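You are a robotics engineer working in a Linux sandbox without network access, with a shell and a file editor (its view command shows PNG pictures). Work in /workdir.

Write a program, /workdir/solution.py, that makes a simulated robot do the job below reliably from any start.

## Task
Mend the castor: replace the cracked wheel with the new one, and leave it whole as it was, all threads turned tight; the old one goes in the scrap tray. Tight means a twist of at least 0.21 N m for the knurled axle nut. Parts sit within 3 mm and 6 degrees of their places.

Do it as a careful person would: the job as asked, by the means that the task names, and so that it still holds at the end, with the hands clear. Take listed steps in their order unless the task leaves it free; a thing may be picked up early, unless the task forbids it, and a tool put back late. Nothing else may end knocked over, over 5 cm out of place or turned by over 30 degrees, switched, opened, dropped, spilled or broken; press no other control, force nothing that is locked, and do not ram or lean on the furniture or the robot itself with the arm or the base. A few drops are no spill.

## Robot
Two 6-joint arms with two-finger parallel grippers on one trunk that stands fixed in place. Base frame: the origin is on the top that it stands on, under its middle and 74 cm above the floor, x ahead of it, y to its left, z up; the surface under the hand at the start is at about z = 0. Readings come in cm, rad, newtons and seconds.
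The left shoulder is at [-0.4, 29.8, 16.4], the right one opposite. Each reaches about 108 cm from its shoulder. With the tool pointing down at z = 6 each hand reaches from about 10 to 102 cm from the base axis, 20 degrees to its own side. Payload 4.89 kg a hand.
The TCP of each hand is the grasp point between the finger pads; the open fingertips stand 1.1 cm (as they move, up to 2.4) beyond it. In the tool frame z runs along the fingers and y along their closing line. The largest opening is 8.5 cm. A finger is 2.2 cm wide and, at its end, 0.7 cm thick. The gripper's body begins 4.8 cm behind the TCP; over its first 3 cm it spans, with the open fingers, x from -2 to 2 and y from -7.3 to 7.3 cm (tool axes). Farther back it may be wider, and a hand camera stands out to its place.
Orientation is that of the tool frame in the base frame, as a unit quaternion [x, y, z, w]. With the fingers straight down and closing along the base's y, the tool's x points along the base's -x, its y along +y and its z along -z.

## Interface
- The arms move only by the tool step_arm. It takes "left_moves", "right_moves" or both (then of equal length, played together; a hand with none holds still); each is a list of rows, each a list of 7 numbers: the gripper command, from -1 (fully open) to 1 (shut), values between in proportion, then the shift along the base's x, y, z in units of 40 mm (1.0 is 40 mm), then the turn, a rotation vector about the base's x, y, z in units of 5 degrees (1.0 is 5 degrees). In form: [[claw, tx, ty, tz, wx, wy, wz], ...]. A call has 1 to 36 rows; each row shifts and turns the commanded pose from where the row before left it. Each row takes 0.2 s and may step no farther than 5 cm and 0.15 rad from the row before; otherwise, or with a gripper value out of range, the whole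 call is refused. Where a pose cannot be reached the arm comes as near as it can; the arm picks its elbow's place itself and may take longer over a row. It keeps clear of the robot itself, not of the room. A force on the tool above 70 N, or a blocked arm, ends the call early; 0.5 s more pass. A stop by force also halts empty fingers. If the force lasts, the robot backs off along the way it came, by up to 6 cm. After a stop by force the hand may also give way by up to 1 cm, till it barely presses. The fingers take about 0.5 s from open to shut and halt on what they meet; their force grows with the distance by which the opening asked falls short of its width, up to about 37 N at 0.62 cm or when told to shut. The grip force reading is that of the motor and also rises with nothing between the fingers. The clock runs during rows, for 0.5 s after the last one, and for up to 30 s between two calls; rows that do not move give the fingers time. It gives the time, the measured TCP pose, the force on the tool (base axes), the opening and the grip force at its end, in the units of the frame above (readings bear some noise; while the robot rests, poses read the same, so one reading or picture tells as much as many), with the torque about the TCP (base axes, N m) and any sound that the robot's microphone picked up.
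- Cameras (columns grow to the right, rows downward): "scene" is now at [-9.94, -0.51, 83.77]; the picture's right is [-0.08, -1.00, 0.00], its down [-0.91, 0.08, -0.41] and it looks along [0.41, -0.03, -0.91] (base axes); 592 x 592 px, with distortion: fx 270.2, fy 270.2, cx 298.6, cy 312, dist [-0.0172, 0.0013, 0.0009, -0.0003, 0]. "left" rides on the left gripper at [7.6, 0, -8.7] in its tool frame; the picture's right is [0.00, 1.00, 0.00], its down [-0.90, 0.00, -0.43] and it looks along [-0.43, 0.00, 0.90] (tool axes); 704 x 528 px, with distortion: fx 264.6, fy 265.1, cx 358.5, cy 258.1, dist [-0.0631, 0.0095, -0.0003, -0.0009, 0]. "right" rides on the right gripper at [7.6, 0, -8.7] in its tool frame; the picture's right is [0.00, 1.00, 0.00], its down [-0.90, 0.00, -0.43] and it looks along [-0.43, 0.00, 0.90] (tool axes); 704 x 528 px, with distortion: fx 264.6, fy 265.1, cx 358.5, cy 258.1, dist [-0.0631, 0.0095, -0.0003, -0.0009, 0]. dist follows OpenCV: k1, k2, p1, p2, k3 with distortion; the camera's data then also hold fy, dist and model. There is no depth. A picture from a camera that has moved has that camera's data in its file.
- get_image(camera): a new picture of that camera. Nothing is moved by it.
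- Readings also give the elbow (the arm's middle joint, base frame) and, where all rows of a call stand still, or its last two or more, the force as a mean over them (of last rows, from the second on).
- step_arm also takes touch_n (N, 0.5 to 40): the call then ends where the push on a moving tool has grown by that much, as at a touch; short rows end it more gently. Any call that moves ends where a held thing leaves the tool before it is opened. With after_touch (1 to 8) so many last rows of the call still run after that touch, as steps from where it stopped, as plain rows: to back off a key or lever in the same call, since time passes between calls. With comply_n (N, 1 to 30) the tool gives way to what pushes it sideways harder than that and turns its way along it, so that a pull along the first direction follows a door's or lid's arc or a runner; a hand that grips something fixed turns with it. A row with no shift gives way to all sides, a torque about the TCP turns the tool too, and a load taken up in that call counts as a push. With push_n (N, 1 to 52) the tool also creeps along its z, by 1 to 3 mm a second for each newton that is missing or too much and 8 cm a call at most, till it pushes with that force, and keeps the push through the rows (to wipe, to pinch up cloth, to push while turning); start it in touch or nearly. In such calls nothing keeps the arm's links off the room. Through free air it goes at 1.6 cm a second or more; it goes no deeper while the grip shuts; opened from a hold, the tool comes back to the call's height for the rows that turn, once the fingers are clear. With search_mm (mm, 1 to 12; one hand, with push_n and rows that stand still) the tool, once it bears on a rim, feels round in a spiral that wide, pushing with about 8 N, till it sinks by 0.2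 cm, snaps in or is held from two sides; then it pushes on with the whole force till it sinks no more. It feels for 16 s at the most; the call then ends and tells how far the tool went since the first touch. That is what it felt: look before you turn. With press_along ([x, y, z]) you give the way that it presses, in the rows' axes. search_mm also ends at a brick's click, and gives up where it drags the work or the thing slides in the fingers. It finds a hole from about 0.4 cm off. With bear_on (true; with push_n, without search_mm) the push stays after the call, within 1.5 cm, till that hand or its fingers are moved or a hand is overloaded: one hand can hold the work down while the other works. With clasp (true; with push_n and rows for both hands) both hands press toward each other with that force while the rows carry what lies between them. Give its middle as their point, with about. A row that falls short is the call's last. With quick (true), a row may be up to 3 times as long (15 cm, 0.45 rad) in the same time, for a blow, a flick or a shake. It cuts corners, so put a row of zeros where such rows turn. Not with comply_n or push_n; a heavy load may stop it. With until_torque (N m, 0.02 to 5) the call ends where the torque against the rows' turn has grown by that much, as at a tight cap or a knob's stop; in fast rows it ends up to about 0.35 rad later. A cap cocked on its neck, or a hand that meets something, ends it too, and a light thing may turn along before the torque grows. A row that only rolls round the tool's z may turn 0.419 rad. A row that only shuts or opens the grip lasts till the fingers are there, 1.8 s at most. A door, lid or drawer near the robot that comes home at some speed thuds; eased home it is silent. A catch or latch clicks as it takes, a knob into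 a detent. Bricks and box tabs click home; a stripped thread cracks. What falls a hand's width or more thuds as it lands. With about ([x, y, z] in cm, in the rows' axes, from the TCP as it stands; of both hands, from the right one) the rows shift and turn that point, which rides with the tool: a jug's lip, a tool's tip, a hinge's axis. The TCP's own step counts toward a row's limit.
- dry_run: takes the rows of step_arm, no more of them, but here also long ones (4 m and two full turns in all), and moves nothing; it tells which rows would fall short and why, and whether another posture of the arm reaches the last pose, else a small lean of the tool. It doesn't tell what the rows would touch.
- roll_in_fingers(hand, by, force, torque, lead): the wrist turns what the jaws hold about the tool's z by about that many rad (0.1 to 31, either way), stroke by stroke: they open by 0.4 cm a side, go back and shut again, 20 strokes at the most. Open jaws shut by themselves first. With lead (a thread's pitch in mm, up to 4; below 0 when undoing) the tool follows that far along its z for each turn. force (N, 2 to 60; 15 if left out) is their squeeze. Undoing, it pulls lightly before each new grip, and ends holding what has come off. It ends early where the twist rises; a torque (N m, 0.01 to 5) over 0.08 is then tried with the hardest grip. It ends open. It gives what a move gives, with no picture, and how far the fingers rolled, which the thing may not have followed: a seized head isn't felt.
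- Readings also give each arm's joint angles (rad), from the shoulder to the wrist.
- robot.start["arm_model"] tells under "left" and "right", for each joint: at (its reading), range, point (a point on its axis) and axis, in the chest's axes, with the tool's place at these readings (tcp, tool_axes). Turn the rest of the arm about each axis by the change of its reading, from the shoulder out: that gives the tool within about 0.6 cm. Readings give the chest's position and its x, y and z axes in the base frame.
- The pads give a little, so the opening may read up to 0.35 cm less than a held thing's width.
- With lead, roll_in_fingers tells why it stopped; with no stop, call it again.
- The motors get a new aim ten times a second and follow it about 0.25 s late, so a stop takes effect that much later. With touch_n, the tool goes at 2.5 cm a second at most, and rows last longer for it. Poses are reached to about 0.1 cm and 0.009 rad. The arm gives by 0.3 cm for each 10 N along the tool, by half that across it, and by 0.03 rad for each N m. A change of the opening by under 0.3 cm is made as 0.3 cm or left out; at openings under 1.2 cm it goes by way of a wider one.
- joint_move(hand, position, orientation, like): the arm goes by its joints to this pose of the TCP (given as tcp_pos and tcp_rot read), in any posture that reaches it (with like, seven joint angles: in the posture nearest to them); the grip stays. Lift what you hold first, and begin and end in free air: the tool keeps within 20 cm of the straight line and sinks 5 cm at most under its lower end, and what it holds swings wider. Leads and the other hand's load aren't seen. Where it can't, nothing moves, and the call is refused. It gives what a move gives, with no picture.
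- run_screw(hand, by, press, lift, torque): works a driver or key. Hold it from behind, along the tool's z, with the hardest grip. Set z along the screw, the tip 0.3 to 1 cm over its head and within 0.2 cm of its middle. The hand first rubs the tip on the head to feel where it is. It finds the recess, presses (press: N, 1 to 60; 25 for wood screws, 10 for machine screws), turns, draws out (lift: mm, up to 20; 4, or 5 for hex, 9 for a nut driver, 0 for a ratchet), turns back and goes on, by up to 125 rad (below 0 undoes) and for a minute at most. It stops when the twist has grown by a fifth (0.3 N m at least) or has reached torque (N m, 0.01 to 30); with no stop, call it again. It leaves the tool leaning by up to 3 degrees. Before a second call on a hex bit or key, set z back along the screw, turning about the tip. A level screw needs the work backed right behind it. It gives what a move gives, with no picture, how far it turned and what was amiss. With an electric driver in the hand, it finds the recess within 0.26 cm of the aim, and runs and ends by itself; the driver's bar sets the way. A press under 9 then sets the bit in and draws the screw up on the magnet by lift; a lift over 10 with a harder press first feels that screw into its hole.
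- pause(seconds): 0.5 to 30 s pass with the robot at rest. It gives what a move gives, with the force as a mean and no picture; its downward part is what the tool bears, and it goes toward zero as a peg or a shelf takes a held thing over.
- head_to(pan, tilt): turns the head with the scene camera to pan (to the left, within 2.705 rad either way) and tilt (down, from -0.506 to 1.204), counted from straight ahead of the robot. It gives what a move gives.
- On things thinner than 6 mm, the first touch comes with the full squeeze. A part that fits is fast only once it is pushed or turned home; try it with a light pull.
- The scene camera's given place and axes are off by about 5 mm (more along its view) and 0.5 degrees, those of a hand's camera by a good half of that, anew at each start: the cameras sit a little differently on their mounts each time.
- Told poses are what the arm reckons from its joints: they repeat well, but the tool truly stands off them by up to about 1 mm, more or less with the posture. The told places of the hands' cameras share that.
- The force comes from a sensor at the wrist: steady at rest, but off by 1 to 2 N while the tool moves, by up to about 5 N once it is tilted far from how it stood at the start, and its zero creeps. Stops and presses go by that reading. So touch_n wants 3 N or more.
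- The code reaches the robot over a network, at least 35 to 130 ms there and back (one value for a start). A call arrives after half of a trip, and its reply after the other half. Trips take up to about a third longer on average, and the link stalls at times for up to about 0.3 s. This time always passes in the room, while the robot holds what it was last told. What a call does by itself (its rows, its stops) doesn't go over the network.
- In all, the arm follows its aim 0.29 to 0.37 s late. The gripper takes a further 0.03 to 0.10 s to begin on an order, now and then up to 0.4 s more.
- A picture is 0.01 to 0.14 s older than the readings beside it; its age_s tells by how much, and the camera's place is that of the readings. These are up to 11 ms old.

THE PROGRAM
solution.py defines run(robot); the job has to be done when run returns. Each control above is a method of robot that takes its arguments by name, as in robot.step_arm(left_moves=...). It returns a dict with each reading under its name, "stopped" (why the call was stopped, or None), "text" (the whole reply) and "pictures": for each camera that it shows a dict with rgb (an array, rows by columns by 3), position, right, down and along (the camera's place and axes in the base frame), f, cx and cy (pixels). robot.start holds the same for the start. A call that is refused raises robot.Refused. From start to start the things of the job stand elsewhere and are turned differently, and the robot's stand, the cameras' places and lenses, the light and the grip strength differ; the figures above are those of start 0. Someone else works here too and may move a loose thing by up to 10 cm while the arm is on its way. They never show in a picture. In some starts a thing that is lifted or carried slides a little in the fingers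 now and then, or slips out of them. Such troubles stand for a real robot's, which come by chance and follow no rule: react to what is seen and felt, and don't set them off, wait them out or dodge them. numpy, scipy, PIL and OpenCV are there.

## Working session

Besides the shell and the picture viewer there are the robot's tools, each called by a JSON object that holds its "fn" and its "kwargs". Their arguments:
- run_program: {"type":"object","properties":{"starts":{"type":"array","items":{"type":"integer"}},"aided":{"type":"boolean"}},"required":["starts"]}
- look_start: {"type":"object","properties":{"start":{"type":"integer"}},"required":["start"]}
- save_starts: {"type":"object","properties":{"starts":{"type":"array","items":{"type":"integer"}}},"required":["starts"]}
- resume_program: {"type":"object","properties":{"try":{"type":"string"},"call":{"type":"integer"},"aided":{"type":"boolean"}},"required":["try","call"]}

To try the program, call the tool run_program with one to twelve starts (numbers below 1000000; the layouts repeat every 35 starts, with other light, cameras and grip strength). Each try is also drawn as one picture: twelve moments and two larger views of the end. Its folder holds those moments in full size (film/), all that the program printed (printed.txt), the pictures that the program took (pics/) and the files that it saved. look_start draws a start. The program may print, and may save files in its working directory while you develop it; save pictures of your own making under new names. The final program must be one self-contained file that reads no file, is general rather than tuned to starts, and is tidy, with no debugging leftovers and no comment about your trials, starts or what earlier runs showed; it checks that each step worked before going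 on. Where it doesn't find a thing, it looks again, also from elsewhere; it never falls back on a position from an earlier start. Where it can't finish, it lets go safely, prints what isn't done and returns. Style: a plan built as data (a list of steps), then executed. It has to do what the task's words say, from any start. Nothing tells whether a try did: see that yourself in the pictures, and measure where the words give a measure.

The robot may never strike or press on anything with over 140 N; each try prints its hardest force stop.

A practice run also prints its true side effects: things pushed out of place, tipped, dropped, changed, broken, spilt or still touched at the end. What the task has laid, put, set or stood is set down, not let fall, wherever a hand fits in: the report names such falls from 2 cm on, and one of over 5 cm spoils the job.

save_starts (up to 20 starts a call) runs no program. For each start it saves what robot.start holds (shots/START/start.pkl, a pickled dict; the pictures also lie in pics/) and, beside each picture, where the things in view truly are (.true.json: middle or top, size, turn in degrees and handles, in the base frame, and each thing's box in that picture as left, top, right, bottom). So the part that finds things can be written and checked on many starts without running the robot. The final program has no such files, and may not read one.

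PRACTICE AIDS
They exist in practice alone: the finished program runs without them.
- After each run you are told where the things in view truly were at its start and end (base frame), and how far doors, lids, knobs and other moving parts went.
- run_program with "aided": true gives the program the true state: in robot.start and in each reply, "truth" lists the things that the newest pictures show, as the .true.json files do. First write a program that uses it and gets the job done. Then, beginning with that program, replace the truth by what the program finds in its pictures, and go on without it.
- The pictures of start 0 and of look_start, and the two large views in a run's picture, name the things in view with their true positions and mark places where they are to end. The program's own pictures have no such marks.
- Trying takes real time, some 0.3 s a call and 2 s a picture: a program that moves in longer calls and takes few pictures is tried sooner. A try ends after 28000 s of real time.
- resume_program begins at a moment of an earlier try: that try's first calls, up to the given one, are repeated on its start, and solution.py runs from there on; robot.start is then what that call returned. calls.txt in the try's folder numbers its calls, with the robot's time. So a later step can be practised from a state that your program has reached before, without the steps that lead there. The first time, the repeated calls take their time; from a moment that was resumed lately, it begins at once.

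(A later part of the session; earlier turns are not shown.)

```bash
cd /workdir && cat src/60_job.py
```

```text
# ---------------------------------------------------------------- the job

CRUISE = 18.0            # TCP height at which a held part clears the castor
HIGH = 32.0              # TCP height at which the hand clears everything on the table
AXLE_TIP = 11.65
PITCH = 0.125
STROKE = 5.2             # turn of the wrist between two grips on the nut
TIGHT = 0.21             # N m
APPROACH = 5.0           # length of the hand's straight way in and out
AGREEMENT = 0.35         # share of a shape's edges that a picture must bear out
FAINT = 0.25             # the same where the shape's place is known beforehand

# Shifts and turns with which a part is tried when it catches on the axle or on a pin.
NUDGES = [(0, 0, 0), (-0.08, 0, 0), (0.08, 0, 0), (0, 0.08, 0), (0, -0.08, 0), (-0.16, 0, 0), (0.16, 0, 0),
          (0, 0, 0.015), (0, 0, -0.015), (-0.28, 0, 0), (0.28, 0, 0)]


class Job:
    def __init__(self, robot):
        self.robot = robot
        self.arms = {side: Arm(robot, side) for side in ("left", "right")}
        self.arm = None
        self.table = Table()
        self.parts = make_parts()
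        self.tray = Part("scrap tray", tray_shape(), is_round=False, place="table")
        self.castor = None
        self.first_views, self.bad_places, self.bad_grips = [], [], []
        self.held = self.in_hand = None
        self.width = 0.0         # of the held part between the fingers
        self.hold_seen = False   # whether a picture has borne out in_hand
        self.inspections = 0

    # ------------------------------------------------------------ what is where

    def seat(self, part):
        return raised(self.castor, part.seat)

    def place_castor(self, where):
        self.castor = where
        for part in self.parts.values():
            if part.place == "seat":
                part.where = self.seat(part)

    def things(self, but=None):
        """Shape and pose of all that is known to stand on the table."""
        return [(MAST, np.eye(4)), (FRAME, self.castor)] + [
            (thing.shape, thing.where) for thing in [self.tray, *self.parts.values()]
            if thing is not but and thing.where is not None and thing.place not in ("hand", "lost")]

    def whole_castor(self):
        return castor_shape([part for part in self.parts.values() if part.place == "seat"])

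    def overview(self):
        picture = self.robot.get_image(camera="scene")["pictures"]["scene"]
        return View(picture, told_pose(picture), np.zeros(6))

    def look(self):
        view = self.arm.look()
        if self.held:
            view.blockers.append((self.held.shape.padded(0.3), self.arm.hand @ self.in_hand))
        return view

    def refine(self, thing, view, guess):
        """Fits a thing that lies level to a view: its pose, and how well they agree."""
        spread = (0.5, 0.5, 1e-6 if thing.is_round else 0.1)
        return align(thing.shape, [view], lambda v: guess @ level(v[0], v[1], 0, v[2]), spread,
                     24 if thing is self.tray else 12, self.things(but=thing))

    def locate(self, thing, view, radius=16.0):
        """Looks for a thing on the table, within radius of its last place; None if the view doesn't show it."""
        middle, others = self.castor if thing.where is None else thing.where, self.things(but=thing)
        step = np.clip(thing.shape.points[:, 1].max() / 5, 0.3, 0.6)
        guesses = [guess for _, guess in search(thing.shape, [view], middle[:2, 3], radius,
                                                turns(1 if thing.is_round else 48), step, count=4)]
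        best, best_merit = None, 0.0
        for guess in guesses + ([] if thing.where is None else [thing.where]):
            if all(distance(guess, where) > 3 for _, where in others):
                where, share = self.refine(thing, view, guess)
                colours = colour_fit(thing.shape, [view], where, others)
                merit = share * colours - 0.002 * distance(where, middle)
                if share > AGREEMENT and colours > 0.75 and merit > best_merit:
                    best, best_merit = where, merit
        return best

    def lookouts(self, thing):
        """Goes from one high place to the next, the nearest to a thing's last place first; gives their views."""
        last = self.castor if thing.where is None else thing.where
        spots = [self.arm.from_polar(self.arm.polar(self.castor)[0] + aside, reach, HIGH, roll)
                 for aside, reach, roll in ((0, 35, 0), (0.7, 46, 0), (-0.7, 46, 0), (0, 35, 1.6), (0, 35, -1.6),
                                            (-0.7, 46, 2.8), (0.7, 46, 2.8), (0, 35, 2.8))]
        for spot in sorted(spots, key=lambda spot: distance(spot, last)):
            if self.arm.reaches(self.route(spot)):
                self.travel(spot)
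                yield self.look()

    def hunt(self, thing):
        """Searches the whole table for a thing that stands on it."""
        for view in self.lookouts(thing):
            where = self.locate(thing, view, radius=60.0)
            if where is not None:
                thing.where = where
                return self.table.note(view, self.things())
        raise Trouble(f"the {thing.name} is nowhere to be seen")

    def shows_on_seat(self, part, views):
        others, spread = self.things(but=part), (0.05, 0.05, 0.05, 1e-6 if part.is_round else 0.01)
        where, share = align(part.shape, views, lambda v: self.seat(part) @ level(*v), spread, 0, others)
        return (share * colour_fit(part.shape, views, where, others, surroundings=False) > 0.3
                and abs(where[2, 3] - part.seat) < 0.25)

    def spots(self, middle, radius, things):
        """Where a fallen part may rest within radius of the middle, clear of anything unknown."""
        spots = resting_spots(middle, radius, things)
        return spots[self.table.from_unknown(spots) > 0.8]

    def inspect(self, part, middle):
        """Looks from three sides for a part that lies anyhow near a place; tells whether it is there."""
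        views, rolls = [], np.array([-2.1, 0, 2.1]) + (0, 0.7, -0.7)[self.inspections % 3]
        self.inspections += 1
        for roll in rolls[::-1] if self.arm.polar(self.arm.aim)[3] > 0 else rolls:
            over = [self.arm.rolled(at_height(middle, z), roll) for z in (CRUISE, HIGH)]
            over += [self.arm.rolled(at_height(self.castor, HIGH), roll)]
            self.travel(self.best_pose(over, self.arm.opening, wanted=1.0))
            views.append(self.look())
        if self.shows_on_seat(part, views):
            part.place, part.where = "seat", self.seat(part)
            return True
        on_axle = [at_height(self.castor, z) for z in np.arange(part.seat, AXLE_TIP, 0.3)]
        where = find_fallen(part, views, self.spots(middle, 14.0, self.things()), self.things(), on_axle)
        if where is None:
            return False
        upright, flat = tilt_of(where) < 0.15, level(*where[:3, 3], yaw_of(where))
        if upright and distance(where, self.castor) < 0.4:
            part.place, part.where = "axle", level(*self.castor[:2, 3], max(where[2, 3], part.seat), yaw_of(where))
        elif upright and where[2, 3] < 0.2:
            clear = self.table.room(self.things(), carry(flat, part.shape.points))[0].min() > 1.5
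            part.place, part.where = "table" if clear else "astray", at_height(flat, 0)
        else:
            part.place, part.where = "astray", flat if tilt_of(where) < 0.08 else where
        return True

    def find(self, part):
        """Finds a part that has fallen, or isn't where it was."""
        self.arm.jaws(8.5)
        if self.inspect(part, part.where):
            return
        for view in self.lookouts(part):
            rough = find_fallen(part, [view], self.spots(part.where, 45.0, []), self.things(), least=0.4)
            if rough is not None and self.inspect(part, rough):
                return
        raise Trouble(f"the {part.name} is nowhere to be seen")

    # ------------------------------------------------------------ moving about

    def gap(self, hands, opening, but=None, load=np.zeros((0, 3))):
        """How near the hand at these poses, and points that ride with it, come to anything."""
        points = np.vstack([np.vstack([self.arm.body(hand, opening), carry(hand, load)]) for hand in hands])
        return min(self.table.from_unknown(points).min(),
                   *(shape.gap(carry(inverse(where), points)) for shape, where in self.things(but)))

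    def over_table(self, hand, opening):
        """How far all of the arm but the fingers stays above the table."""
        points = self.arm.body(hand, opening)
        return points[np.linalg.norm(points - hand[:3, 3], axis=1) > opening / 2 + 4, 2].min()

    def route(self, goal):
        """Up, across and down to a pose; across at the lowest height that is clear."""
        start = self.arm.aim
        turn = abs(self.arm.polar(goal)[3] - self.arm.polar(start)[3]) + 2 * np.linalg.norm(slant_of(goal) - slant_of(start))
        count = int(distance(start, goal) / 4 + turn / 0.4) + 1
        load = carry(self.in_hand, self.held.shape.padded(1.0).surface) if self.held else np.zeros((0, 3))
        for height in (CRUISE, HIGH):
            ends = [at_height(end, max(end[2, 3], height)) for end in (start, goal)]
            arc = self.arm.arc(*ends, count)
            if count == 1 or self.gap(arc[:-1], self.arm.opening, load=load) > 1.5:
                break
        return [ends[0], *arc, goal]

    def travel(self, goal):
        up, *arc, down = self.route(goal)
        if up[2, 3] > self.arm.hand[2, 3] + 0.5:
            self.arm.move(up)
        self.arm.move(*arc)
        if down[2, 3] < self.arm.hand[2, 3] - 0.5:
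            self.arm.move(down)

    def best_pose(self, poses, opening, but=None, wanted=2.5):
        """The first of the hand's poses that it reaches and that leaves it the wanted room, else the roomiest."""
        tight = []
        for hand in poses:
            if abs(self.arm.polar(hand)[3]) > Arm.ROLL_LIMIT + 0.01 or self.over_table(hand, opening) < 0.5:
                continue
            way_in = [hand @ level(0, 0, back) for back in (APPROACH, APPROACH / 2, 0.3)]
            way_in += [at_height(way_in[0], z) for z in np.arange(CRUISE, way_in[0][2, 3], -3.0)]
            gap = self.gap(way_in, opening, but)
            if gap >= wanted and self.arm.reaches(self.route(hand)):
                return hand
            if 0 < gap < wanted:
                tight.append((gap, hand))
        for _, hand in sorted(tight, key=lambda entry: -entry[0]):
            if self.arm.reaches(self.route(hand)):
                return hand
        raise Trouble("no pose with room for the hand is in reach")

    def yaws_at(self, place):
        """All the hand's yaws at a place, the nearest to the castor's first."""
        rolls = np.linspace(-2.8, 2.8, 29)
        plain = self.arm.polar(level(*place, yaw_of(self.castor)))[3]
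        return [yaw_of(self.arm.rolled(level(*place), roll)) for roll in rolls[np.abs(rolls - plain).argsort()]]

    # ------------------------------------------------------------ getting ready

    def find_castor(self):
        """Finds the castor roughly, and with it the arm that is to work."""
        pan, tilt = self.robot.start["head pan, tilt"]
        self.first_views = [arm.look() for arm in self.arms.values()]
        for aside in (0.0, 0.4, -0.4):
            if aside:
                self.robot.head_to(pan=pan + aside, tilt=tilt - 0.1)
            self.first_views.append(self.overview())
            found = search(self.whole_castor(), self.first_views[-1:], (35, 0), 60, turns(48), step=0.6)
            if found and found[0][0] > 0.55:
                self.place_castor(found[0][1])
                self.arm = self.arms["left" if self.castor[1, 3] > 0 else "right"]
                return
        raise Trouble("the castor is nowhere to be seen")

    def park_other_arm(self):
        arm = next(arm for arm in self.arms.values() if arm is not self.arm)
        lifted, heading = raised(arm.aim, 6), -arm.sign * 0.8
        arm.move(lifted, *arm.arc(lifted, arm.from_polar(heading, 32, 60, 0)),
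                 arm.from_polar(heading, 45, 92, 0) @ leaning(-np.pi / 2))

    def survey(self):
        """Looks over the table from above the castor."""
        lifted = at_height(self.arm.aim, max(self.arm.aim[2, 3], HIGH + 2))
        self.arm.move(lifted, *self.arm.arc(lifted, at_height(self.castor, HIGH)))
        view, whole = self.look(), self.whole_castor()
        found = search(whole, [view], self.castor[:2, 3], 8, turns(96), step=0.3)
        if not found:
            raise Trouble("the hand's camera doesn't show the castor")
        self.place_castor(align(whole, [view], lambda v: found[0][1] @ level(v[0], v[1], 0, v[2]), (1, 1, 0.1))[0])
        loose = (self.tray, self.parts["new wheel"])
        for thing in loose:
            thing.where = self.locate(thing, view, radius=55.0)
        for seen in [*self.first_views, view, self.overview()]:
            self.table.note(seen, self.things())
        for thing in loose:
            if thing.where is None:
                self.hunt(thing)

    def measure_castor(self):
        """Fits the castor's place and the camera's mount together to views from four sides."""
        views = []
        for roll in (2.34, 0.78, -0.78, -2.34):
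            self.travel(self.arm.rolled(at_height(self.castor, CRUISE), roll))
            views.append(self.look())
        rough, mount = raised(self.castor, AXLE_TIP), self.arm.mount_correction

        def placing(values):
            mount[:] = values[:6]
            return rough @ pose((*values[6:8], 0), values[8:]) @ level(0, 0, -AXLE_TIP)

        fitted, share = align(self.whole_castor(), views, placing,
                              [0.3] * 3 + [0.008] * 3 + [0.5, 0.5, 0.004, 0.004, 0.05], span=18)
        if share < 0.45:
            raise Trouble("the close views of the castor don't agree")
        self.place_castor(level(*carry(fitted, AXLE_TIP * UP)[:2], 0, yaw_of(fitted)))

    # ------------------------------------------------------------ holding a part

    def jaws_empty(self):
        return self.arm.opening < 0.25

    def jaws_fit(self, slack=0.0):
        return not self.jaws_empty() and -0.45 - slack < self.arm.opening - self.width < 0.25 + slack

    def open_for(self, width):
        self.width = width
        self.arm.jaws(width + PLAY)

    def grip(self, part):
        self.arm.jaws(0)
        if not self.jaws_fit(0.5 if part.place == "astray" else 0.0):
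            self.open_for(self.width)
            part.place = "lost"
            raise Trouble(f"the jaws didn't shut on the {part.name}")
        self.held, part.place, self.hold_seen = part, "hand", False
        self.in_hand = inverse(self.arm.hand) @ part.where
        axis = self.in_hand[:3, 2]
        if part.is_round and abs(axis[1]) < 0.5:
            self.in_hand[:3, :3] = leaning(np.arctan2(axis[0], axis[2]))[:3, :3]
< truncated lines 295-361 >
...ce=15):
            raise Trouble(f"the {self.held.name} sticks on the axle")
        self.arm.go_to_height(CRUISE)
        self.check_hold()

    def best_grip(self, part):
        """A square grip if there is room for one, else the next best: the hand's pose and the width."""
        grips = [grip for grip in part.grips(self.yaws_at(part.where[:3, 3]))
                 if not any(alike(grip[1], bad) for bad in self.bad_grips)]
        for (square, width), group in itertools.groupby(grips, lambda grip: (grip[0] < 0.06, grip[2])):
            try:
                return self.best_pose([hand for _, hand, _ in group], width + PLAY, part, 1.5 if square else 0.5), width
            except Trouble:
                continue
        part.place = "lost"
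        self.bad_grips.clear()
        raise Trouble(f"the hand can't get at the {part.name}")

    def look_again(self, part):
        """Measures a part on the table anew; gives how it has moved."""
        view = self.look()
        where = self.locate(part, view)
        if where is None:
            part.place = "lost"
            raise Trouble(f"the {part.name} isn't where it was")
        moved, part.where = where @ inverse(part.where), where
        self.table.note(view, self.things())
        return moved

    def pick_up(self, part):
        hand, width = self.best_grip(part)
        self.open_for(width)
        self.travel(at_height(hand @ level(0, 0, APPROACH), CRUISE))
        if part.place == "table":
            for back in (4, part.height - part.bite + 1.1):
                before, hand = hand, self.look_again(part) @ hand
                if distance(hand, before) > 1.0:
                    raise Trouble(f"the {part.name} has moved")
                self.arm.move(hand @ level(0, 0, back))
            self.arm.settle(hand @ level(0, 0, part.height - part.bite + 0.5))
        self.bad_grips.append(hand)
        astray = part.place == "astray"
        if astray and self.arm.feel(hand @ level(0, 0, APPROACH), step=0.5):
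            part.place = "lost"
            raise Trouble(f"the hand met something on its way to the {part.name}")
        self.lower_round(part, hand)
        self.grip(part)
        if (self.arm.feel(self.arm.aim @ level(0, 0, 3), step=0.5, force=12)
                or astray and self.arm.feel_to_height(CRUISE, step=0.5, force=12)):
            raise Trouble(f"the {part.name} is caught")
        self.bad_grips.clear()
        self.arm.go_to_height(CRUISE)
        self.check_hold()

    def take(self, part):
        """Gets a part into the hand from wherever it is."""
        if part.place == "lost":
            self.find(part)
        if part.place in ("seat", "axle"):
            (self.unscrew if part.name == "nut" else self.take_off)(part)
        elif part.place != "hand":
            self.pick_up(part)

    def take_square(self, part):
        """Takes a part; one that lies askew in the hand is put down and taken afresh."""
        for _ in range(4):
            self.take(part)
            if self.holds_square():
                return
            self.put_on_table(part)
        raise Trouble(f"the {part.name} doesn't come to lie square in the hand")

    # ------------------------------------------------------------ putting a part somewhere

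    def set_down(self, where, place):
        """Lowers the held part until it stands, lets go of it and sees that it lies there."""
        hand, part = self.hand_for(where), self.held
        self.arm.move(raised(hand, 5.5))
        touched = (self.arm.feel_to_height(hand[2, 3] + 0.8, step=0.5)
                   or self.arm.feel_to_height(hand[2, 3] - 1.0, step=0.15))
        if not touched or self.arm.hand[2, 3] - hand[2, 3] > 0.9:
            self.hold_seen = False
            raise Trouble(f"the {part.name} didn't come to stand where it should")
        self.let_go("lost", where)
        self.arm.go_to_height(CRUISE)
        where, share = self.refine(part, self.look(), where)
        if share < 0.5:
            raise Trouble(f"the {part.name} isn't seen where it was put")
        part.place, part.where = place, where

    def stances(self):
        """Poses of the hand in which the held part meets the table; first those that leave it low and foot down."""
        part, found = self.held, []
        fingers = gripper_shape(round(self.width + PLAY, 1)).surface
        fingers = fingers[fingers[:, 2] < 0]
        for lean, aside in itertools.product(np.arange(-1.0, 1.5, 0.05), (0, 0.3, -0.3, 0.6, -0.6)):
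            hand = pose(turn=(aside, 0, 0)) @ leaning(lean)
            where = hand @ self.in_hand
            hand = raised(hand, -min(part.lowest(where), carry(hand, fingers)[:, 2].min() + 0.15))
            middle = carry(hand @ self.in_hand, part.shape.surface).mean(axis=0)
            foot_up = part.overturned is not None and where[2, 2] < 0.4
            found.append((middle[2] + 10 * foot_up + 0.1 * abs(lean) + 0.5 * abs(aside), level(*-middle[:2], 0) @ hand))
        return [hand for _, hand in sorted(found, key=lambda entry: entry[0])]

    def ease_down(self, place):
        """Sets down a part that is held askew, so that it comes to lie as near to upright as the hand can lean."""
        part = self.held
        hands = (level(*place, yaw) @ stance for stance in self.stances() for yaw in self.yaws_at(place)[::2])
        hand = self.best_pose(hands, self.width + PLAY, wanted=1.0)
        self.travel(at_height(hand @ level(0, 0, APPROACH), CRUISE))
        if not (self.arm.feel(raised(hand, 1.0), step=0.5) or self.arm.feel_to_height(hand[2, 3] - 1.0, step=0.15)):
            raise Trouble(f"the {part.name} didn't meet the table")
        self.let_go("lost", self.arm.hand @ self.in_hand)
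        self.arm.move(self.arm.aim @ level(0, 0, APPROACH))
        self.arm.go_to_height(CRUISE)
        self.find(part)

    def free_places(self, part):
        """Poses for a part on bare table with room round them, the handiest first."""
        grips = self.table.cells[::2, ::2].reshape(-1, 3)
        reach = np.hypot(*(grips[:, :2] - self.arm.base).T)
        grips = grips[(reach > 29) & (reach < 68) & (grips[:, 0] > 14)]
        turned = level(0, 0, 0, yaw_of(self.castor)) @ level(-part.grip_x, 0, 0)
        footprint = np.vstack([np.zeros(3), carry(turned, part.shape.points[::8])])
        clear, from_high = self.table.room(self.things(), grips[:, None] + footprint)
        cost = np.hypot(*(grips[:, :2] - self.castor[:2, 3]).T)
        cost += 6 * np.maximum(5.5 - clear.min(axis=1), 0) + 6 * np.maximum(14 - from_high[:, 0], 0)
        usable = (clear.min(axis=1) > 3) & (from_high[:, 0] > 11)
        return [level(*grip) @ turned for grip in grips[usable][cost[usable].argsort()]]

    def is_bare(self, view, part, where):
        around = np.mgrid[-2:2.1:1, -2:2.1:1, 0:1].reshape(3, -1).T
        points = (carry(where, part.shape.points[::8] * (1, 1, 0))[:, None] + around).reshape(-1, 3)
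        points = points[view.sees(points, self.things())]
        return (view.likeness("table", points) < 0.3).sum() <= 0.01 * len(points)

    def put_on_table(self, part):
        first = len(self.bad_places)
        for where in self.free_places(part):
            if len(self.bad_places) > first + 10:
                break
            if any(distance(where, other) < 6 for other in self.bad_places):
                continue
            self.bad_places.append(where)
            hand = self.hand_for(where) if self.holds_square() else where @ part.grip
            if self.gap([raised(hand, 1.0)], part.width + PLAY) > 0.5 and self.arm.reaches(self.route(hand)):
                self.travel(at_height(hand, CRUISE))
                self.check_hold()
                if self.is_bare(self.look(), part, where):
                    if self.holds_square():
                        self.set_down(where, "table")
                    else:
                        self.ease_down(carry(where, part.shape.surface).mean(axis=0) * (1, 1, 0))
                    return self.bad_places.clear()
        raise Trouble(f"there is no free place for the {part.name}")

    def lay_aside(self, part):
        if part.place == "lost":
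            self.find(part)
        for _ in range(4):
            if part.place == "table":
                return
            self.take(part)
            self.put_on_table(part)
        raise Trouble(f"the {part.name} doesn't come to lie upright on the table")

    def bring_square(self, hand):
        """Carries the held part to above this pose of the hand, and sees that it hasn't slid."""
        self.travel(at_height(hand, CRUISE))
        self.check_hold()
        if not self.holds_square():
            raise Trouble(f"the {self.held.name} has slid in the fingers")

    def scrap(self, part):
        self.take_square(part)
        spots = [(self.tray.where @ level(x, y, 0.4) @ part.grip)[:3, 3]
                 for x, y in itertools.product((0, -1.3, 1.3), repeat=2)]
        hand = self.best_pose([level(*spot, yaw) for spot in spots for yaw in self.yaws_at(spot)[:21:3]],
                              part.width + PLAY, wanted=1.5)
        self.bring_square(hand)
        where = self.locate(self.tray, self.look())
        if where is None:
            self.hunt(self.tray)
            raise Trouble("the scrap tray wasn't where it had been")
        moved, self.tray.where = (where - self.tray.where)[:2, 3], where
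        if np.hypot(*moved) > 1.5:
            raise Trouble("the scrap tray has moved")
        self.set_down(level(*(hand[:2, 3] + moved), 0.4, yaw_of(hand)), "tray")

    def thread_on(self, part, depth, yaw):
        """Brings the held part over the axle and lowers it until its foot is at this height."""
        goal = level(*self.castor[:2, 3], depth, yaw)
        self.bring_square(self.hand_for(goal))
        self.arm.settle(raised(self.hand_for(goal), AXLE_TIP + 0.5 - depth))
        for x, y, turn in NUDGES:
            hand = self.hand_for(goal @ level(x, y, 0, turn))
            self.arm.move(at_height(hand, self.arm.aim[2, 3]))
            if not self.arm.feel_to_height(hand[2, 3] - 0.7, force=6):
                break
            if self.arm.hand[2, 3] - hand[2, 3] < 0.35:
                return
            self.arm.move(raised(self.arm.aim, 0.4))
        self.draw_off()
        self.put_on_table(part)
        part.place = "lost"
        raise Trouble(f"the {part.name} didn't go down the axle")

    def leave_on_seat(self, part):
        self.let_go("lost", self.seat(part))
        self.arm.go_to_height(CRUISE)
        if not self.shows_on_seat(part, [self.look()]):
            raise Trouble(f"the {part.name} isn't seen on its seat")
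        part.place = "seat"

    def fit(self, part):
        if part.place == "lost":
            self.find(part)
        if part.place != "seat":
            self.take_square(part)
            self.thread_on(part, part.seat, yaw_of(self.castor))
            self.leave_on_seat(part)

    # ------------------------------------------------------------ the thread

    def turn_nut(self, nut, angle, **options):
        """One stroke, in which the hand gives way to the nut's travel; tells whether the twist ended it."""
        travel = max(angle / (2 * np.pi) * PITCH, nut.seat + nut.grip[2, 3] - 0.2 - self.arm.aim[2, 3])
        self.arm.move(raised(self.arm.aim, travel / 2))
        seated = self.arm.roll(angle, **options)
        if not seated:
            self.arm.move(raised(self.arm.aim, travel / 2))
            nut.where = raised(nut.where, travel)
        return seated

    def nut_is_loose(self):
        """A light pull, which a nut on its thread doesn't follow."""
        before = self.arm.aim
        if not self.arm.feel(raised(before, 0.7), step=0.1, force=5):
            return True
        self.arm.move(before)
        return False

    def regrip(self, nut, roll):
        self.let_go("axle", nut.where)
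        self.arm.roll(roll - self.arm.polar(self.arm.aim)[3])
        self.grip(nut)

    def unscrew(self, nut):
        self.reach_round(nut, yaw_of(self.arm.rolled(self.castor, -STROKE / 2)))
        self.grip(nut)
        for _ in range(12):
            self.turn_nut(nut, STROKE)
            if self.nut_is_loose():
                return self.draw_off()
            self.regrip(nut, -STROKE / 2)
        raise Trouble("the nut doesn't come off")

    def screw_on(self, nut):
        """Starts the nut on its thread and runs it half way down."""
        self.take_square(nut)
        self.thread_on(nut, AXLE_TIP - 0.2, yaw_of(self.arm.rolled(self.castor, STROKE / 2)))
        nut.where = at_height(self.castor, AXLE_TIP - 0.2)
        self.arm.move(raised(self.arm.aim, -0.1))
        self.turn_nut(nut, -STROKE, until_torque=0.15)
        if self.nut_is_loose():
            raise Trouble("the nut didn't take the thread")
        for _ in range(3):
            self.regrip(nut, STROKE / 2)
            self.turn_nut(nut, -STROKE, until_torque=0.15)
        self.let_go("axle", nut.where)

    def turn_home(self):
        """Turns in small steps until the twist is ample or the fingers have slid; tells whether the nut is tight."""
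        twists = [0.0]
        while len(twists) < 30 and min(twists[-2:]) < 2 * TIGHT:
            self.arm.roll(-0.04)
            twists.append(self.arm.reading("torque")[2])
        return np.minimum(twists[1:], twists[:-1]).max() > 1.4 * TIGHT

    def tighten(self, nut):
        if nut.place == "lost":
            self.find(nut)
            if nut.place != "seat":
                self.screw_on(nut)
        self.reach_round(nut, yaw_of(self.arm.rolled(self.castor, STROKE / 2)))
        self.grip(nut)
        for _ in range(12):
            if self.turn_nut(nut, -STROKE, per_row=0.1, until_torque=0.12):
                self.regrip(nut, 1.0)
                if self.turn_home():
                    return self.leave_on_seat(nut)
            self.regrip(nut, STROKE / 2)
        raise Trouble("the nut doesn't get tight")

    # ------------------------------------------------------------ ends, good or bad

    def recover(self):
        """After trouble: sees whether the part is still in the hand, and lifts the hand clear."""
        self.arm.rest()
        self.arm.aim = start = self.arm.hand
        if self.held and self.jaws_empty():
            self.held.place, self.held.where, self.held = "lost", start @ self.in_hand, None
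        if start[2, 3] < CRUISE - 1 and self.arm.feel_to_height(CRUISE, step=0.5, force=12) and self.held:
            self.arm.move(start)
            self.let_go("lost", start @ self.in_hand)
            self.arm.go_to_height(CRUISE)

    def withdraw(self):
        self.arm.go_to_height(HIGH)

    def put_down(self):
        if self.held:
            self.put_on_table(self.held)

    def lower_and_open(self):
        if self.held:
            self.arm.feel_to_height(0, step=0.5)
            self.let_go("lost", self.arm.hand @ self.in_hand)
            self.arm.go_to_height(CRUISE)
```

```bash
cd /workdir && cat src/20_shapes.py src/25_parts.py src/70_plan.py src/35_fallen.py src/40_table.py
```

```text
# ---------------------------------------------------------------- the castor and its parts
# A part's origin is at its foot, in the middle of its axle hole; x points to the castor's swivel.

def nut_shape():
    shape = Shape().cylinder(1.49, (0, 1.5), rims=(0, 1.5)).circle(0.46, 1.5).circle(0.46, 0)
    return shape.band("brass", 1.0, 1.5).band("table", 2.5, 0)


def washer_shape():
    shape = Shape().cylinder(1.3, (0, 0.48), rims=(0, 0.48)).circle(0.5, 0.48).circle(0.5, 0)
    return shape.band("steel", 0.9, 0.48).band("table", 2.0, 0)


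def plate_shape():
    shape = Shape().box((-1.77, 9.5), (-1.77, 1.77), (0, 0.63), rims=(0.35, 0.63))
    for side in (-1, 1):
        shape.box((2.3, 7.29), (side * 1.46, side * 1.75), (0.63, 1.45), rims=(1.45,))
    shape.circle(0.45, 0.63).circle(0.41, 0.63, x=8.4)
    shape.area("steel", (-1.2, 1.2, 3, 5, 7, 9), (-1.0, 1.0), 0.63)
    return shape.area("table", (-1, 1.5, 4, 6.5, 9), (-2.9, 2.9), 0).area("table", (-2.6, 10.3), (-1, 1), 0)


def overturned_plate():
    shape = plate_shape().wireframe()
    for z in (0, 0.63):
        shape.circle(0.45, z).circle(0.41, z, x=8.4)
    shape.area("steel", (3, 5, -1.2, 1.2, 7, 9), (-1.0, 1.0), 0.05)
    return shape.area("steel", (3, 5, -1, 1, 7, 9), (-1.7, 1.7), 0.3).area("steel", (3, 4.8, 6.6), (-1.7, 1.7), 1.1)


def guard_shape():
    shape = Shape().cylinder(2.39, (0, 1.0), rims=(0.08, 1.0)).circle(0.58, 1.0)
    return shape.band("black", 1.6, 1.0).band("table", 3.3, 0)


def overturned_guard():
    shape = Shape().cylinder(2.39, (0.8, 1.0)).circle(2.39, 0).circle(2.39, 0.95, wall=1).circle(0.56, 0.8)
    return shape.circle(2.05, 0, wall=-1).circle(2.05, 0.75, wall=-1).band("black", 1.6, 0.6)


def wheel_shape(colour):
    shape = Shape().cylinder(5.0, (1.0, 1.8), rims=(1.0, 1.8)).circle(4.35, 1.8)
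    shape.cylinder(1.9, (0, 2.74), rims=(2.74,)).circle(1.27, 2.74).circle(0.58, 2.74)
    return shape.band(colour, 2.8, 1.8, 10).band(colour, 4.4, 1.8, 14).band("table", 6.6, 0, 16)


def brake_shape():
    shape = Shape().box((-4.63, -2.33), (-2.1, 2.1), (0.28, 1.87), rims=(0.28, 1.87))
    shape.line((-3.96, -2.1, 1.87), (-3.96, 2.1, 1.87))
    shape.box((-2.6, -0.9), (-0.85, 0.85), (0.8, 1.27)).box((1.1, 5.4), (-0.6, 0.6), (0.8, 1.27))
    for side in (-1, 1):
        shape.line((1.3, side * 0.6, 1.27), (5.2, side * 0.6, 1.27))
    shape.cylinder(1.4, (0.8, 1.27), rims=(1.27,)).circle(0.57, 1.27)
    shape.cylinder(0.82, (0, 2.0), x=6.02, rims=(2.0,)).circle(0.28, 2.0, x=6.02)
    shape.area("red", (-3.1,), (-1.5, -0.5, 0.5, 1.5), 1.87).area("red", (-1.6, 1.6, 2.6, 3.6, 4.6), (0,), 1.27)
    return shape.area("table", (2.5, 4.0, 6.0), (-1.9, 1.9), 0)


def overturned_brake():
    shape = brake_shape().wireframe().circle(0.57, 0.8).circle(0.57, 1.27)
    shape.area("red", (-3.1,), (-1.5, -0.5, 0.5, 1.5), 0.33).area("red", (-1.6, 1.6, 2.6, 3.6, 4.6), (0,), 0.85)
    shape.area("red", (-3.5, -2.8), (-2.05, 2.05), 1.0)
    return shape.area("red", (2.0, 3.0, 4.0), (-0.55, 0.55), 1.03)


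def frame_shape():
    """What stays on the table: base plate, post, swivel, clamp block and axle."""
    shape = Shape().box((-4.05, 16.55), (-4.54, 4.54), (0, 0.5), rims=(0, 0.5))
    shape.box((7.4, 9.4), (-1.7, 1.7), (0.5, 9.35), rims=(9.35,))
    shape.box((12.0, 15.0), (-2.3, 2.3), (0.5, 8.0))
    shape.box((9.4, 11.3), (-3.3, 3.3), (2.6, 9.3)).box((-1.8, 9.4), (-1.8, 1.8), (0.5, 2.5))
    shape.box((14.6, 16.4), (-0.9, 0.9), (5.0, 6.9))
    shape.cylinder(2.4, (2.5, 3.5)).cylinder(0.55, (2.5, 11.6)).cylinder(0.55, (2.5, 7.2), x=6.0)
    shape.area("blue", (5.5, 8, 12.5, 15.5), (-3.8, 3.8), 0.5).area("blue", (13, 14.2), (-1.5, 1.5), 8.0)
    return shape.area("table", (-2, 3, 8, 13), (-7.5, 7.5), 0).area("table", (-7.5,), (-3, 3), 0)


def castor_shape(parts):
    """The whole castor, with these parts on their seats."""
    shape = frame_shape()
    for part in parts:
        shape.add(part.shape, part.seat)
    shape.band("brass", 0.9, 12.2).band("grey", 4.0, 8.2)
    return shape.area("steel", (3, 5, 7, 9), (-0.8, 0.8), 10.1)


def tray_shape():
    shape = Shape().box((-8, 8), (-8, 8), (0, 0.4))
    for side in (-1, 1):
        shape.box((side * 7.6, side * 8), (-8, 8), (0, 4)).box((-8, 8), (side * 7.6, side * 8), (0, 4))
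        shape.line((side * 7.95, -7, 4), (side * 7.95, 7, 4)).line((-7, side * 7.95, 4), (7, side * 7.95, 4))
        shape.area("table", (side * 11,), (-5, 0, 5), 0).area("table", (-5, 0, 5), (side * 11,), 0)
        shape.area("yellow", (side * 6.6,), (-6.6, 0, 6.6), 3).area("yellow", (0,), (side * 6.6,), 3)
    return shape


MAST, FRAME = mast_shape(), frame_shape()
JOINT = Shape().cylinder(5.5, (-5.5, 5.5)).surface[::3]


PLAY = 1.3               # how much wider than a part the jaws open for it
LEANS = (0, 0.2, -0.2, 0.4, -0.4, 0.6, -0.6, 0.8, -0.85, 1.0)


@dataclass(eq=False)
class Part:
    name: str
    shape: Shape
    seat: float = 0.0        # height of its foot on the axle
    width: float = 0.0       # between the fingers
    bite: float = 0.0        # height of the fingertips above its foot
    faces: tuple = ()        # heights of the faces by which it is gripped when it stands on edge
    grip_x: float = 0.0      # where it is gripped, from its axle hole
    is_round: bool = True
    overturned: Shape = None  # how it looks on edge and upside down; None if either face may be up
    place: str = "seat"      # seat, axle (above its seat), hand, table, tray, astray (seen elsewhere) or lost
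    where: np.ndarray = None

    @property
    def grip(self):
        """The hand's pose in the part's frame."""
        return level(self.grip_x, 0, self.bite + fingertip(self.width))

    @property
    def height(self):
        return self.shape.surface[:, 2].max()

    @property
    def pinch(self):
        """The point midway between those that the fingers press on."""
        return level(self.grip_x, 0, (self.bite + self.height) / 2)

    def lowest(self, where):
        return carry(where, self.shape.surface)[:, 2].min()

    def looks(self, where):
        """The shape by which it is known in this pose."""
        return self.overturned if self.overturned and tilt_of(where) > 1.0 else self.shape

    def attitudes(self):
        """The ways in which it may lie on something after a fall, as poses over its middle."""
        if self.is_round:
            ways = [(0, 0, 1), (0, 0.4, 6), (0, 0.95, 12), (0, np.pi / 2, 16)]
            ways += [(np.pi, 0, 1), (np.pi, 0.4, 6)] if self.overturned else []
        else:
            ways = [(roll, pitch, 36) for roll in (0, np.pi) for pitch in (0, 0.3, -0.3)]
            ways += [(np.pi / 2, 0, 36), (-np.pi / 2, 0, 36)]
        for roll, pitch, count in ways:
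            for yaw in turns(count):
                turned = level(0, 0, 0, yaw) @ leaning(pitch) @ pose(turn=(roll, 0, 0))
                points = carry(turned, self.shape.surface)
                yield level(*-(points.min(0) + points.max(0))[:2] / 2, -points[:, 2].min()) @ turned

    def lean_to_level(self, hand):
        """The lean to which a hand that grips it from this pose must go to bring it level."""
        axis = self.where[:3, 2] @ hand[:3, :3]
        axis *= 1 if self.overturned or axis[2] >= 0 else -1
        return -np.arctan2(axis[0], axis[2])

    def side_grips(self, yaws):
        """Poses of the hand across the part's width, each with how far from square it would then be held."""
        axis, place = self.where[:3, 2], (self.where @ self.pinch)[:3, 3]
        depth = (self.height - self.bite) / 2
        place[2] = max(place[2], self.lowest(self.where) + min(self.bite, 0.2) + depth)
        closing = np.cross(UP, axis) if self.is_round else self.where[:3, 1]
        exact = list(np.arctan2(-closing[0], closing[1]) + turns(2)) if closing[:2].any() else []
        for yaw in exact + (yaws if self.is_round and abs(axis[2]) > 0.93 else []):
            frame = level(*place, yaw)
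            aside = abs(axis @ frame[:3, 1])
            for lean in {*LEANS, np.clip(-self.lean_to_level(frame), min(LEANS), max(LEANS))} if aside < 0.8 else ():
                hand = pinching(frame, lean, self.width, depth)
                needed = self.lean_to_level(hand)
                yield max(0.8 * needed, -needed) + aside, hand

    def face_grips(self):
        """Poses of the hand on the faces of a part that stands on edge."""
        axis = self.where[:3, 2]
        for closing in (axis, -axis) if abs(axis[2]) < 0.6 else ():
            along = np.cross(closing, UP) / np.hypot(*closing[:2])
            frame = self.where @ level(self.grip_x, 0, np.mean(self.faces))
            frame[:3, :3] = np.c_[along, closing, np.cross(along, closing)]
            frame = frame @ level(0, 0, self.shape.surface[:, 1].max() - 0.8)
            for lean in LEANS:
                yield 1.5 + abs(lean), pinching(frame, lean, np.ptp(self.faces), 0.8)

    def grips(self, yaws):
        """All the ways to pinch it where it lies, the squarest first: (how far from square, hand pose, width)."""
        grips = [(*grip, self.width) for grip in self.side_grips(yaws)]
        grips += [(*grip, np.ptp(self.faces)) for grip in self.face_grips()]
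        return [(askew, hand, width) for askew, hand, width in sorted(grips, key=lambda grip: round(grip[0], 3))
                if self.shape.gap(carry(inverse(self.where) @ hand, hand_points(width + PLAY))) > 0.05]


def pinching(frame, lean, width, depth):
    """The pose of a leaning hand that pinches at a frame's origin, with the fingertips at most depth below it."""
    inward = np.clip(0.5 * depth / max(abs(np.sin(lean)), 1e-6), 0.5, 1.1)
    upward = (depth - inward * abs(np.sin(lean))) / np.cos(lean)
    return frame @ leaning(lean) @ level(np.sign(lean) * (inward - 1.1), 0, fingertip(width) - upward)


def make_parts():
    parts = [
        Part("cracked wheel", wheel_shape("brown"), 2.88, 3.78, 2.12, (1.0, 1.8)),
        Part("brake block", brake_shape(), 4.95, 4.2, 0.5, (0.28, 1.87), -3.55, False, overturned_brake()),
        Part("outer wheel", wheel_shape("grey"), 6.26, 3.78, 2.12, (1.0, 1.8)),
        Part("thread guard", guard_shape(), 8.25, 4.76, 0.2, (0, 1.0), overturned=overturned_guard()),
        Part("fork plate", plate_shape(), 9.4, 3.6, 0.2, (0, 1.55), 4.2, False, overturned_plate()),
        Part("washer", washer_shape(), 10.12, 2.65, 0.08, (0, 0.48)),
        Part("nut", nut_shape(), 10.63, 2.96, 0.3, (0, 1.5)),
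        Part("new wheel", wheel_shape("grey"), 2.88, 3.78, 2.12, (1.0, 1.8), place="table"),
    ]
    return {part.name: part for part in parts}


# ---------------------------------------------------------------- the plan

@dataclass
class Step:
    words: str
    action: Callable
    part: str = None


ABOVE_THE_WHEEL = ["washer", "fork plate", "thread guard", "outer wheel", "brake block"]

PLAN = [
    Step("find the castor", Job.find_castor),
    Step("park the other arm", Job.park_other_arm),
    Step("find the new wheel and the scrap tray", Job.survey),
    Step("measure the castor", Job.measure_castor),
    *[Step(f"take off the {name}", Job.lay_aside, name) for name in ["nut", *ABOVE_THE_WHEEL]],
    Step("put the cracked wheel in the scrap tray", Job.scrap, "cracked wheel"),
    *[Step(f"fit the {name}", Job.fit, name) for name in ["new wheel", *ABOVE_THE_WHEEL[::-1]]],
    Step("screw on the nut", Job.screw_on, "nut"),
    Step("tighten the nut", Job.tighten, "nut"),
    Step("lift the hand clear", Job.withdraw),
]

GIVING_UP = [
    Step("lift the hand off the work", Job.recover),
    Step("put what is in the hand on the table", Job.put_down),
    Step("let go where the hand is", Job.lower_and_open),
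]

TRIES = 10


def carry_out(job, step):
    """Tries a step until it works; tells whether it did."""
    for attempt in range(TRIES):
        try:
            if attempt and job.arm:
                job.recover()
            step.action(job, *([job.parts[step.part]] if step.part else []))
            return True
        except (Trouble, ValueError, job.robot.Refused) as trouble:
            print(f"Trouble in the step '{step.words}': {trouble}")
    return False


def run(robot):
    job = Job(robot)
    for index, step in enumerate(PLAN):
        if not carry_out(job, step):
            for last_step in GIVING_UP if job.arm else []:
                carry_out(job, last_step)
            print("Not done:", "; ".join(step.words for step in PLAN[index:]))
            return
    print("The castor is mended.")


def likely_poses(shape, attitude, views, spots, seen):
    """Of the spots, the two on which a shape in this attitude best fits the colours and edges of the views."""
    weights = seen / np.maximum(seen.sum(axis=0), 1)
    colour = shape.patches[0][0]
    coloured = carry(attitude, np.vstack([points for name, points in shape.facing_up(attitude) if name == colour]))
    for points, least in ((coloured[:1], 0.3), (coloured, 0.6)):
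        share = sum(weight * view.likeness(colour, spots[:, None] + points).mean(axis=1)
                    for view, weight in zip(views, weights))
        keep = np.flatnonzero(share > least)
        if not len(keep):
            return []
        spots, weights, share = spots[keep], weights[:, keep], share[keep]
    skip = len(shape.points) // 50 + 1
    points, ahead = (carry(attitude, (shape.points + step * shape.tangents)[::skip]) for step in (0, 0.05))
    merit = np.zeros(len(spots))
    for view, weight in zip(views, weights):
        pixels = view.project(spots[:, None] + points)
        strength = view.edge_strength(pixels, across(view.project(spots[:, None] + ahead) - pixels), 1.3)
        merit += weight * share * (strength / (strength + 0.05)).mean(axis=1)
    first = spots[merit.argmax()]
    second = spots[(merit * (np.linalg.norm(spots - first, axis=1) > 1.5)).argmax()]
    return [level(*spot) @ attitude for spot in (first, second)]


def resting_spots(middle, radius, things):
    """Points on the table and on the tops of things, within radius of the middle."""
    cells = np.mgrid[-radius:radius:0.25, -radius:radius:0.25, 0:1].reshape(3, -1).T
    cells = cells[np.hypot(*cells[:, :2].T) < radius] + (*middle[:2, 3], 0)
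    spots = [cells]
    for shape, where in things:
        local = carry(inverse(where), cells)[:, :2]
        for low, high, _ in shape.solids:
            spots.append(cells[((local > low[:2]) & (local < high[:2])).all(axis=1)] + (where[2, 3] + high[2]) * UP)
    return np.vstack(spots)


def find_fallen(part, views, spots, things, guesses=(), least=0.5):
    """The pose of a part that lies anyhow on one of the spots, or near a guess; None if the views don't show it."""
    seen = np.array([view.sees(spots + min(part.height, 1.0) * UP, things) for view in views])
    guesses = [*guesses, *(guess for attitude in part.attitudes()
                           for guess in likely_poses(part.looks(attitude), attitude, views, spots, seen))]

    def support(share, where):
        """Weighs the share of edges that are borne out by how many are in view."""
        return share ** 2 * sum(len(outline(view, part.looks(where), where, things)[0]) for view in views)

    guesses.sort(key=lambda guess: -support(agreement(part.looks(guess), views, guess, things, reach=3), guess))
    found = []
    for guess, (sink, tilt, trust) in itertools.product(guesses[:10], ((0.03, 1e-6, 1.0), (0.4, 0.2, 0.88))):
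        shape, pivot = part.looks(guess), inverse(guess) @ level(*(guess @ part.pinch)[:3, 3])
        where, _ = align(shape, views, about(guess, pivot), (0.5, 0.5, sink, tilt, tilt, 0.1), 4, things)
        share = np.mean(sorted(agreement(shape, [view], where, things) for view in views)[-2:])
        merit = trust * share * colour_fit(shape, views, where, things, surroundings=False)
        if merit > least and part.lowest(where) > -0.35:
            found.append((support(merit, where), where))
    return max(found, key=lambda entry: entry[0])[1] if found else None


# ---------------------------------------------------------------- the table

class Table:
    """Where bare table has been seen, and where something unknown stands, which counts as tall."""

    TALL = 28.0

    def __init__(self):
        self.cells = np.moveaxis(np.mgrid[-15:100, -80:81, 0:1], 0, -1)[:, :, 0].astype(float)
        self.bare = np.zeros(self.cells.shape[:2], bool)
        self.covered = self.bare.copy()
        self.unknown = spatial.cKDTree(np.zeros((0, 2)))

    def note(self, view, things):
        """Takes in a view; things are the (shape, pose) of what is known to be there."""
        seen = view.sees(self.cells.reshape(-1, 3), things).reshape(self.bare.shape)
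        self.bare |= seen & (view.likeness("table", self.cells) > 0.5)
        self.covered = (self.covered | seen) & ~self.bare
        self.covered &= spatial.cKDTree(surfaces(things)[:, :2]).query(self.cells[..., :2])[0] > 2.5
        self.unknown = spatial.cKDTree(self.cells[ndimage.binary_opening(self.covered, np.ones((3, 3)))][:, :2])

    def from_unknown(self, points):
        """How far points are from anything unknown, up to 5 cm."""
        away = np.minimum(self.unknown.query(points[:, :2], distance_upper_bound=5)[0], 5)
        return np.where(points[:, 2] < self.TALL, away, 5)

    def room(self, things, points):
        """How far points are from anything but bare table, and from anything that is high."""
        known = surfaces(things)
        holes = self.cells[ndimage.binary_opening(~self.bare, np.ones((2, 2)))]
        return [spatial.cKDTree(np.vstack([others[:, :2], self.unknown.data])).query(points[..., :2])[0]
                for others in (np.vstack([known, holes]), known[known[:, 2] > 5])]


def surfaces(things):
    return np.vstack([carry(where, shape.surface) for shape, where in things])
```

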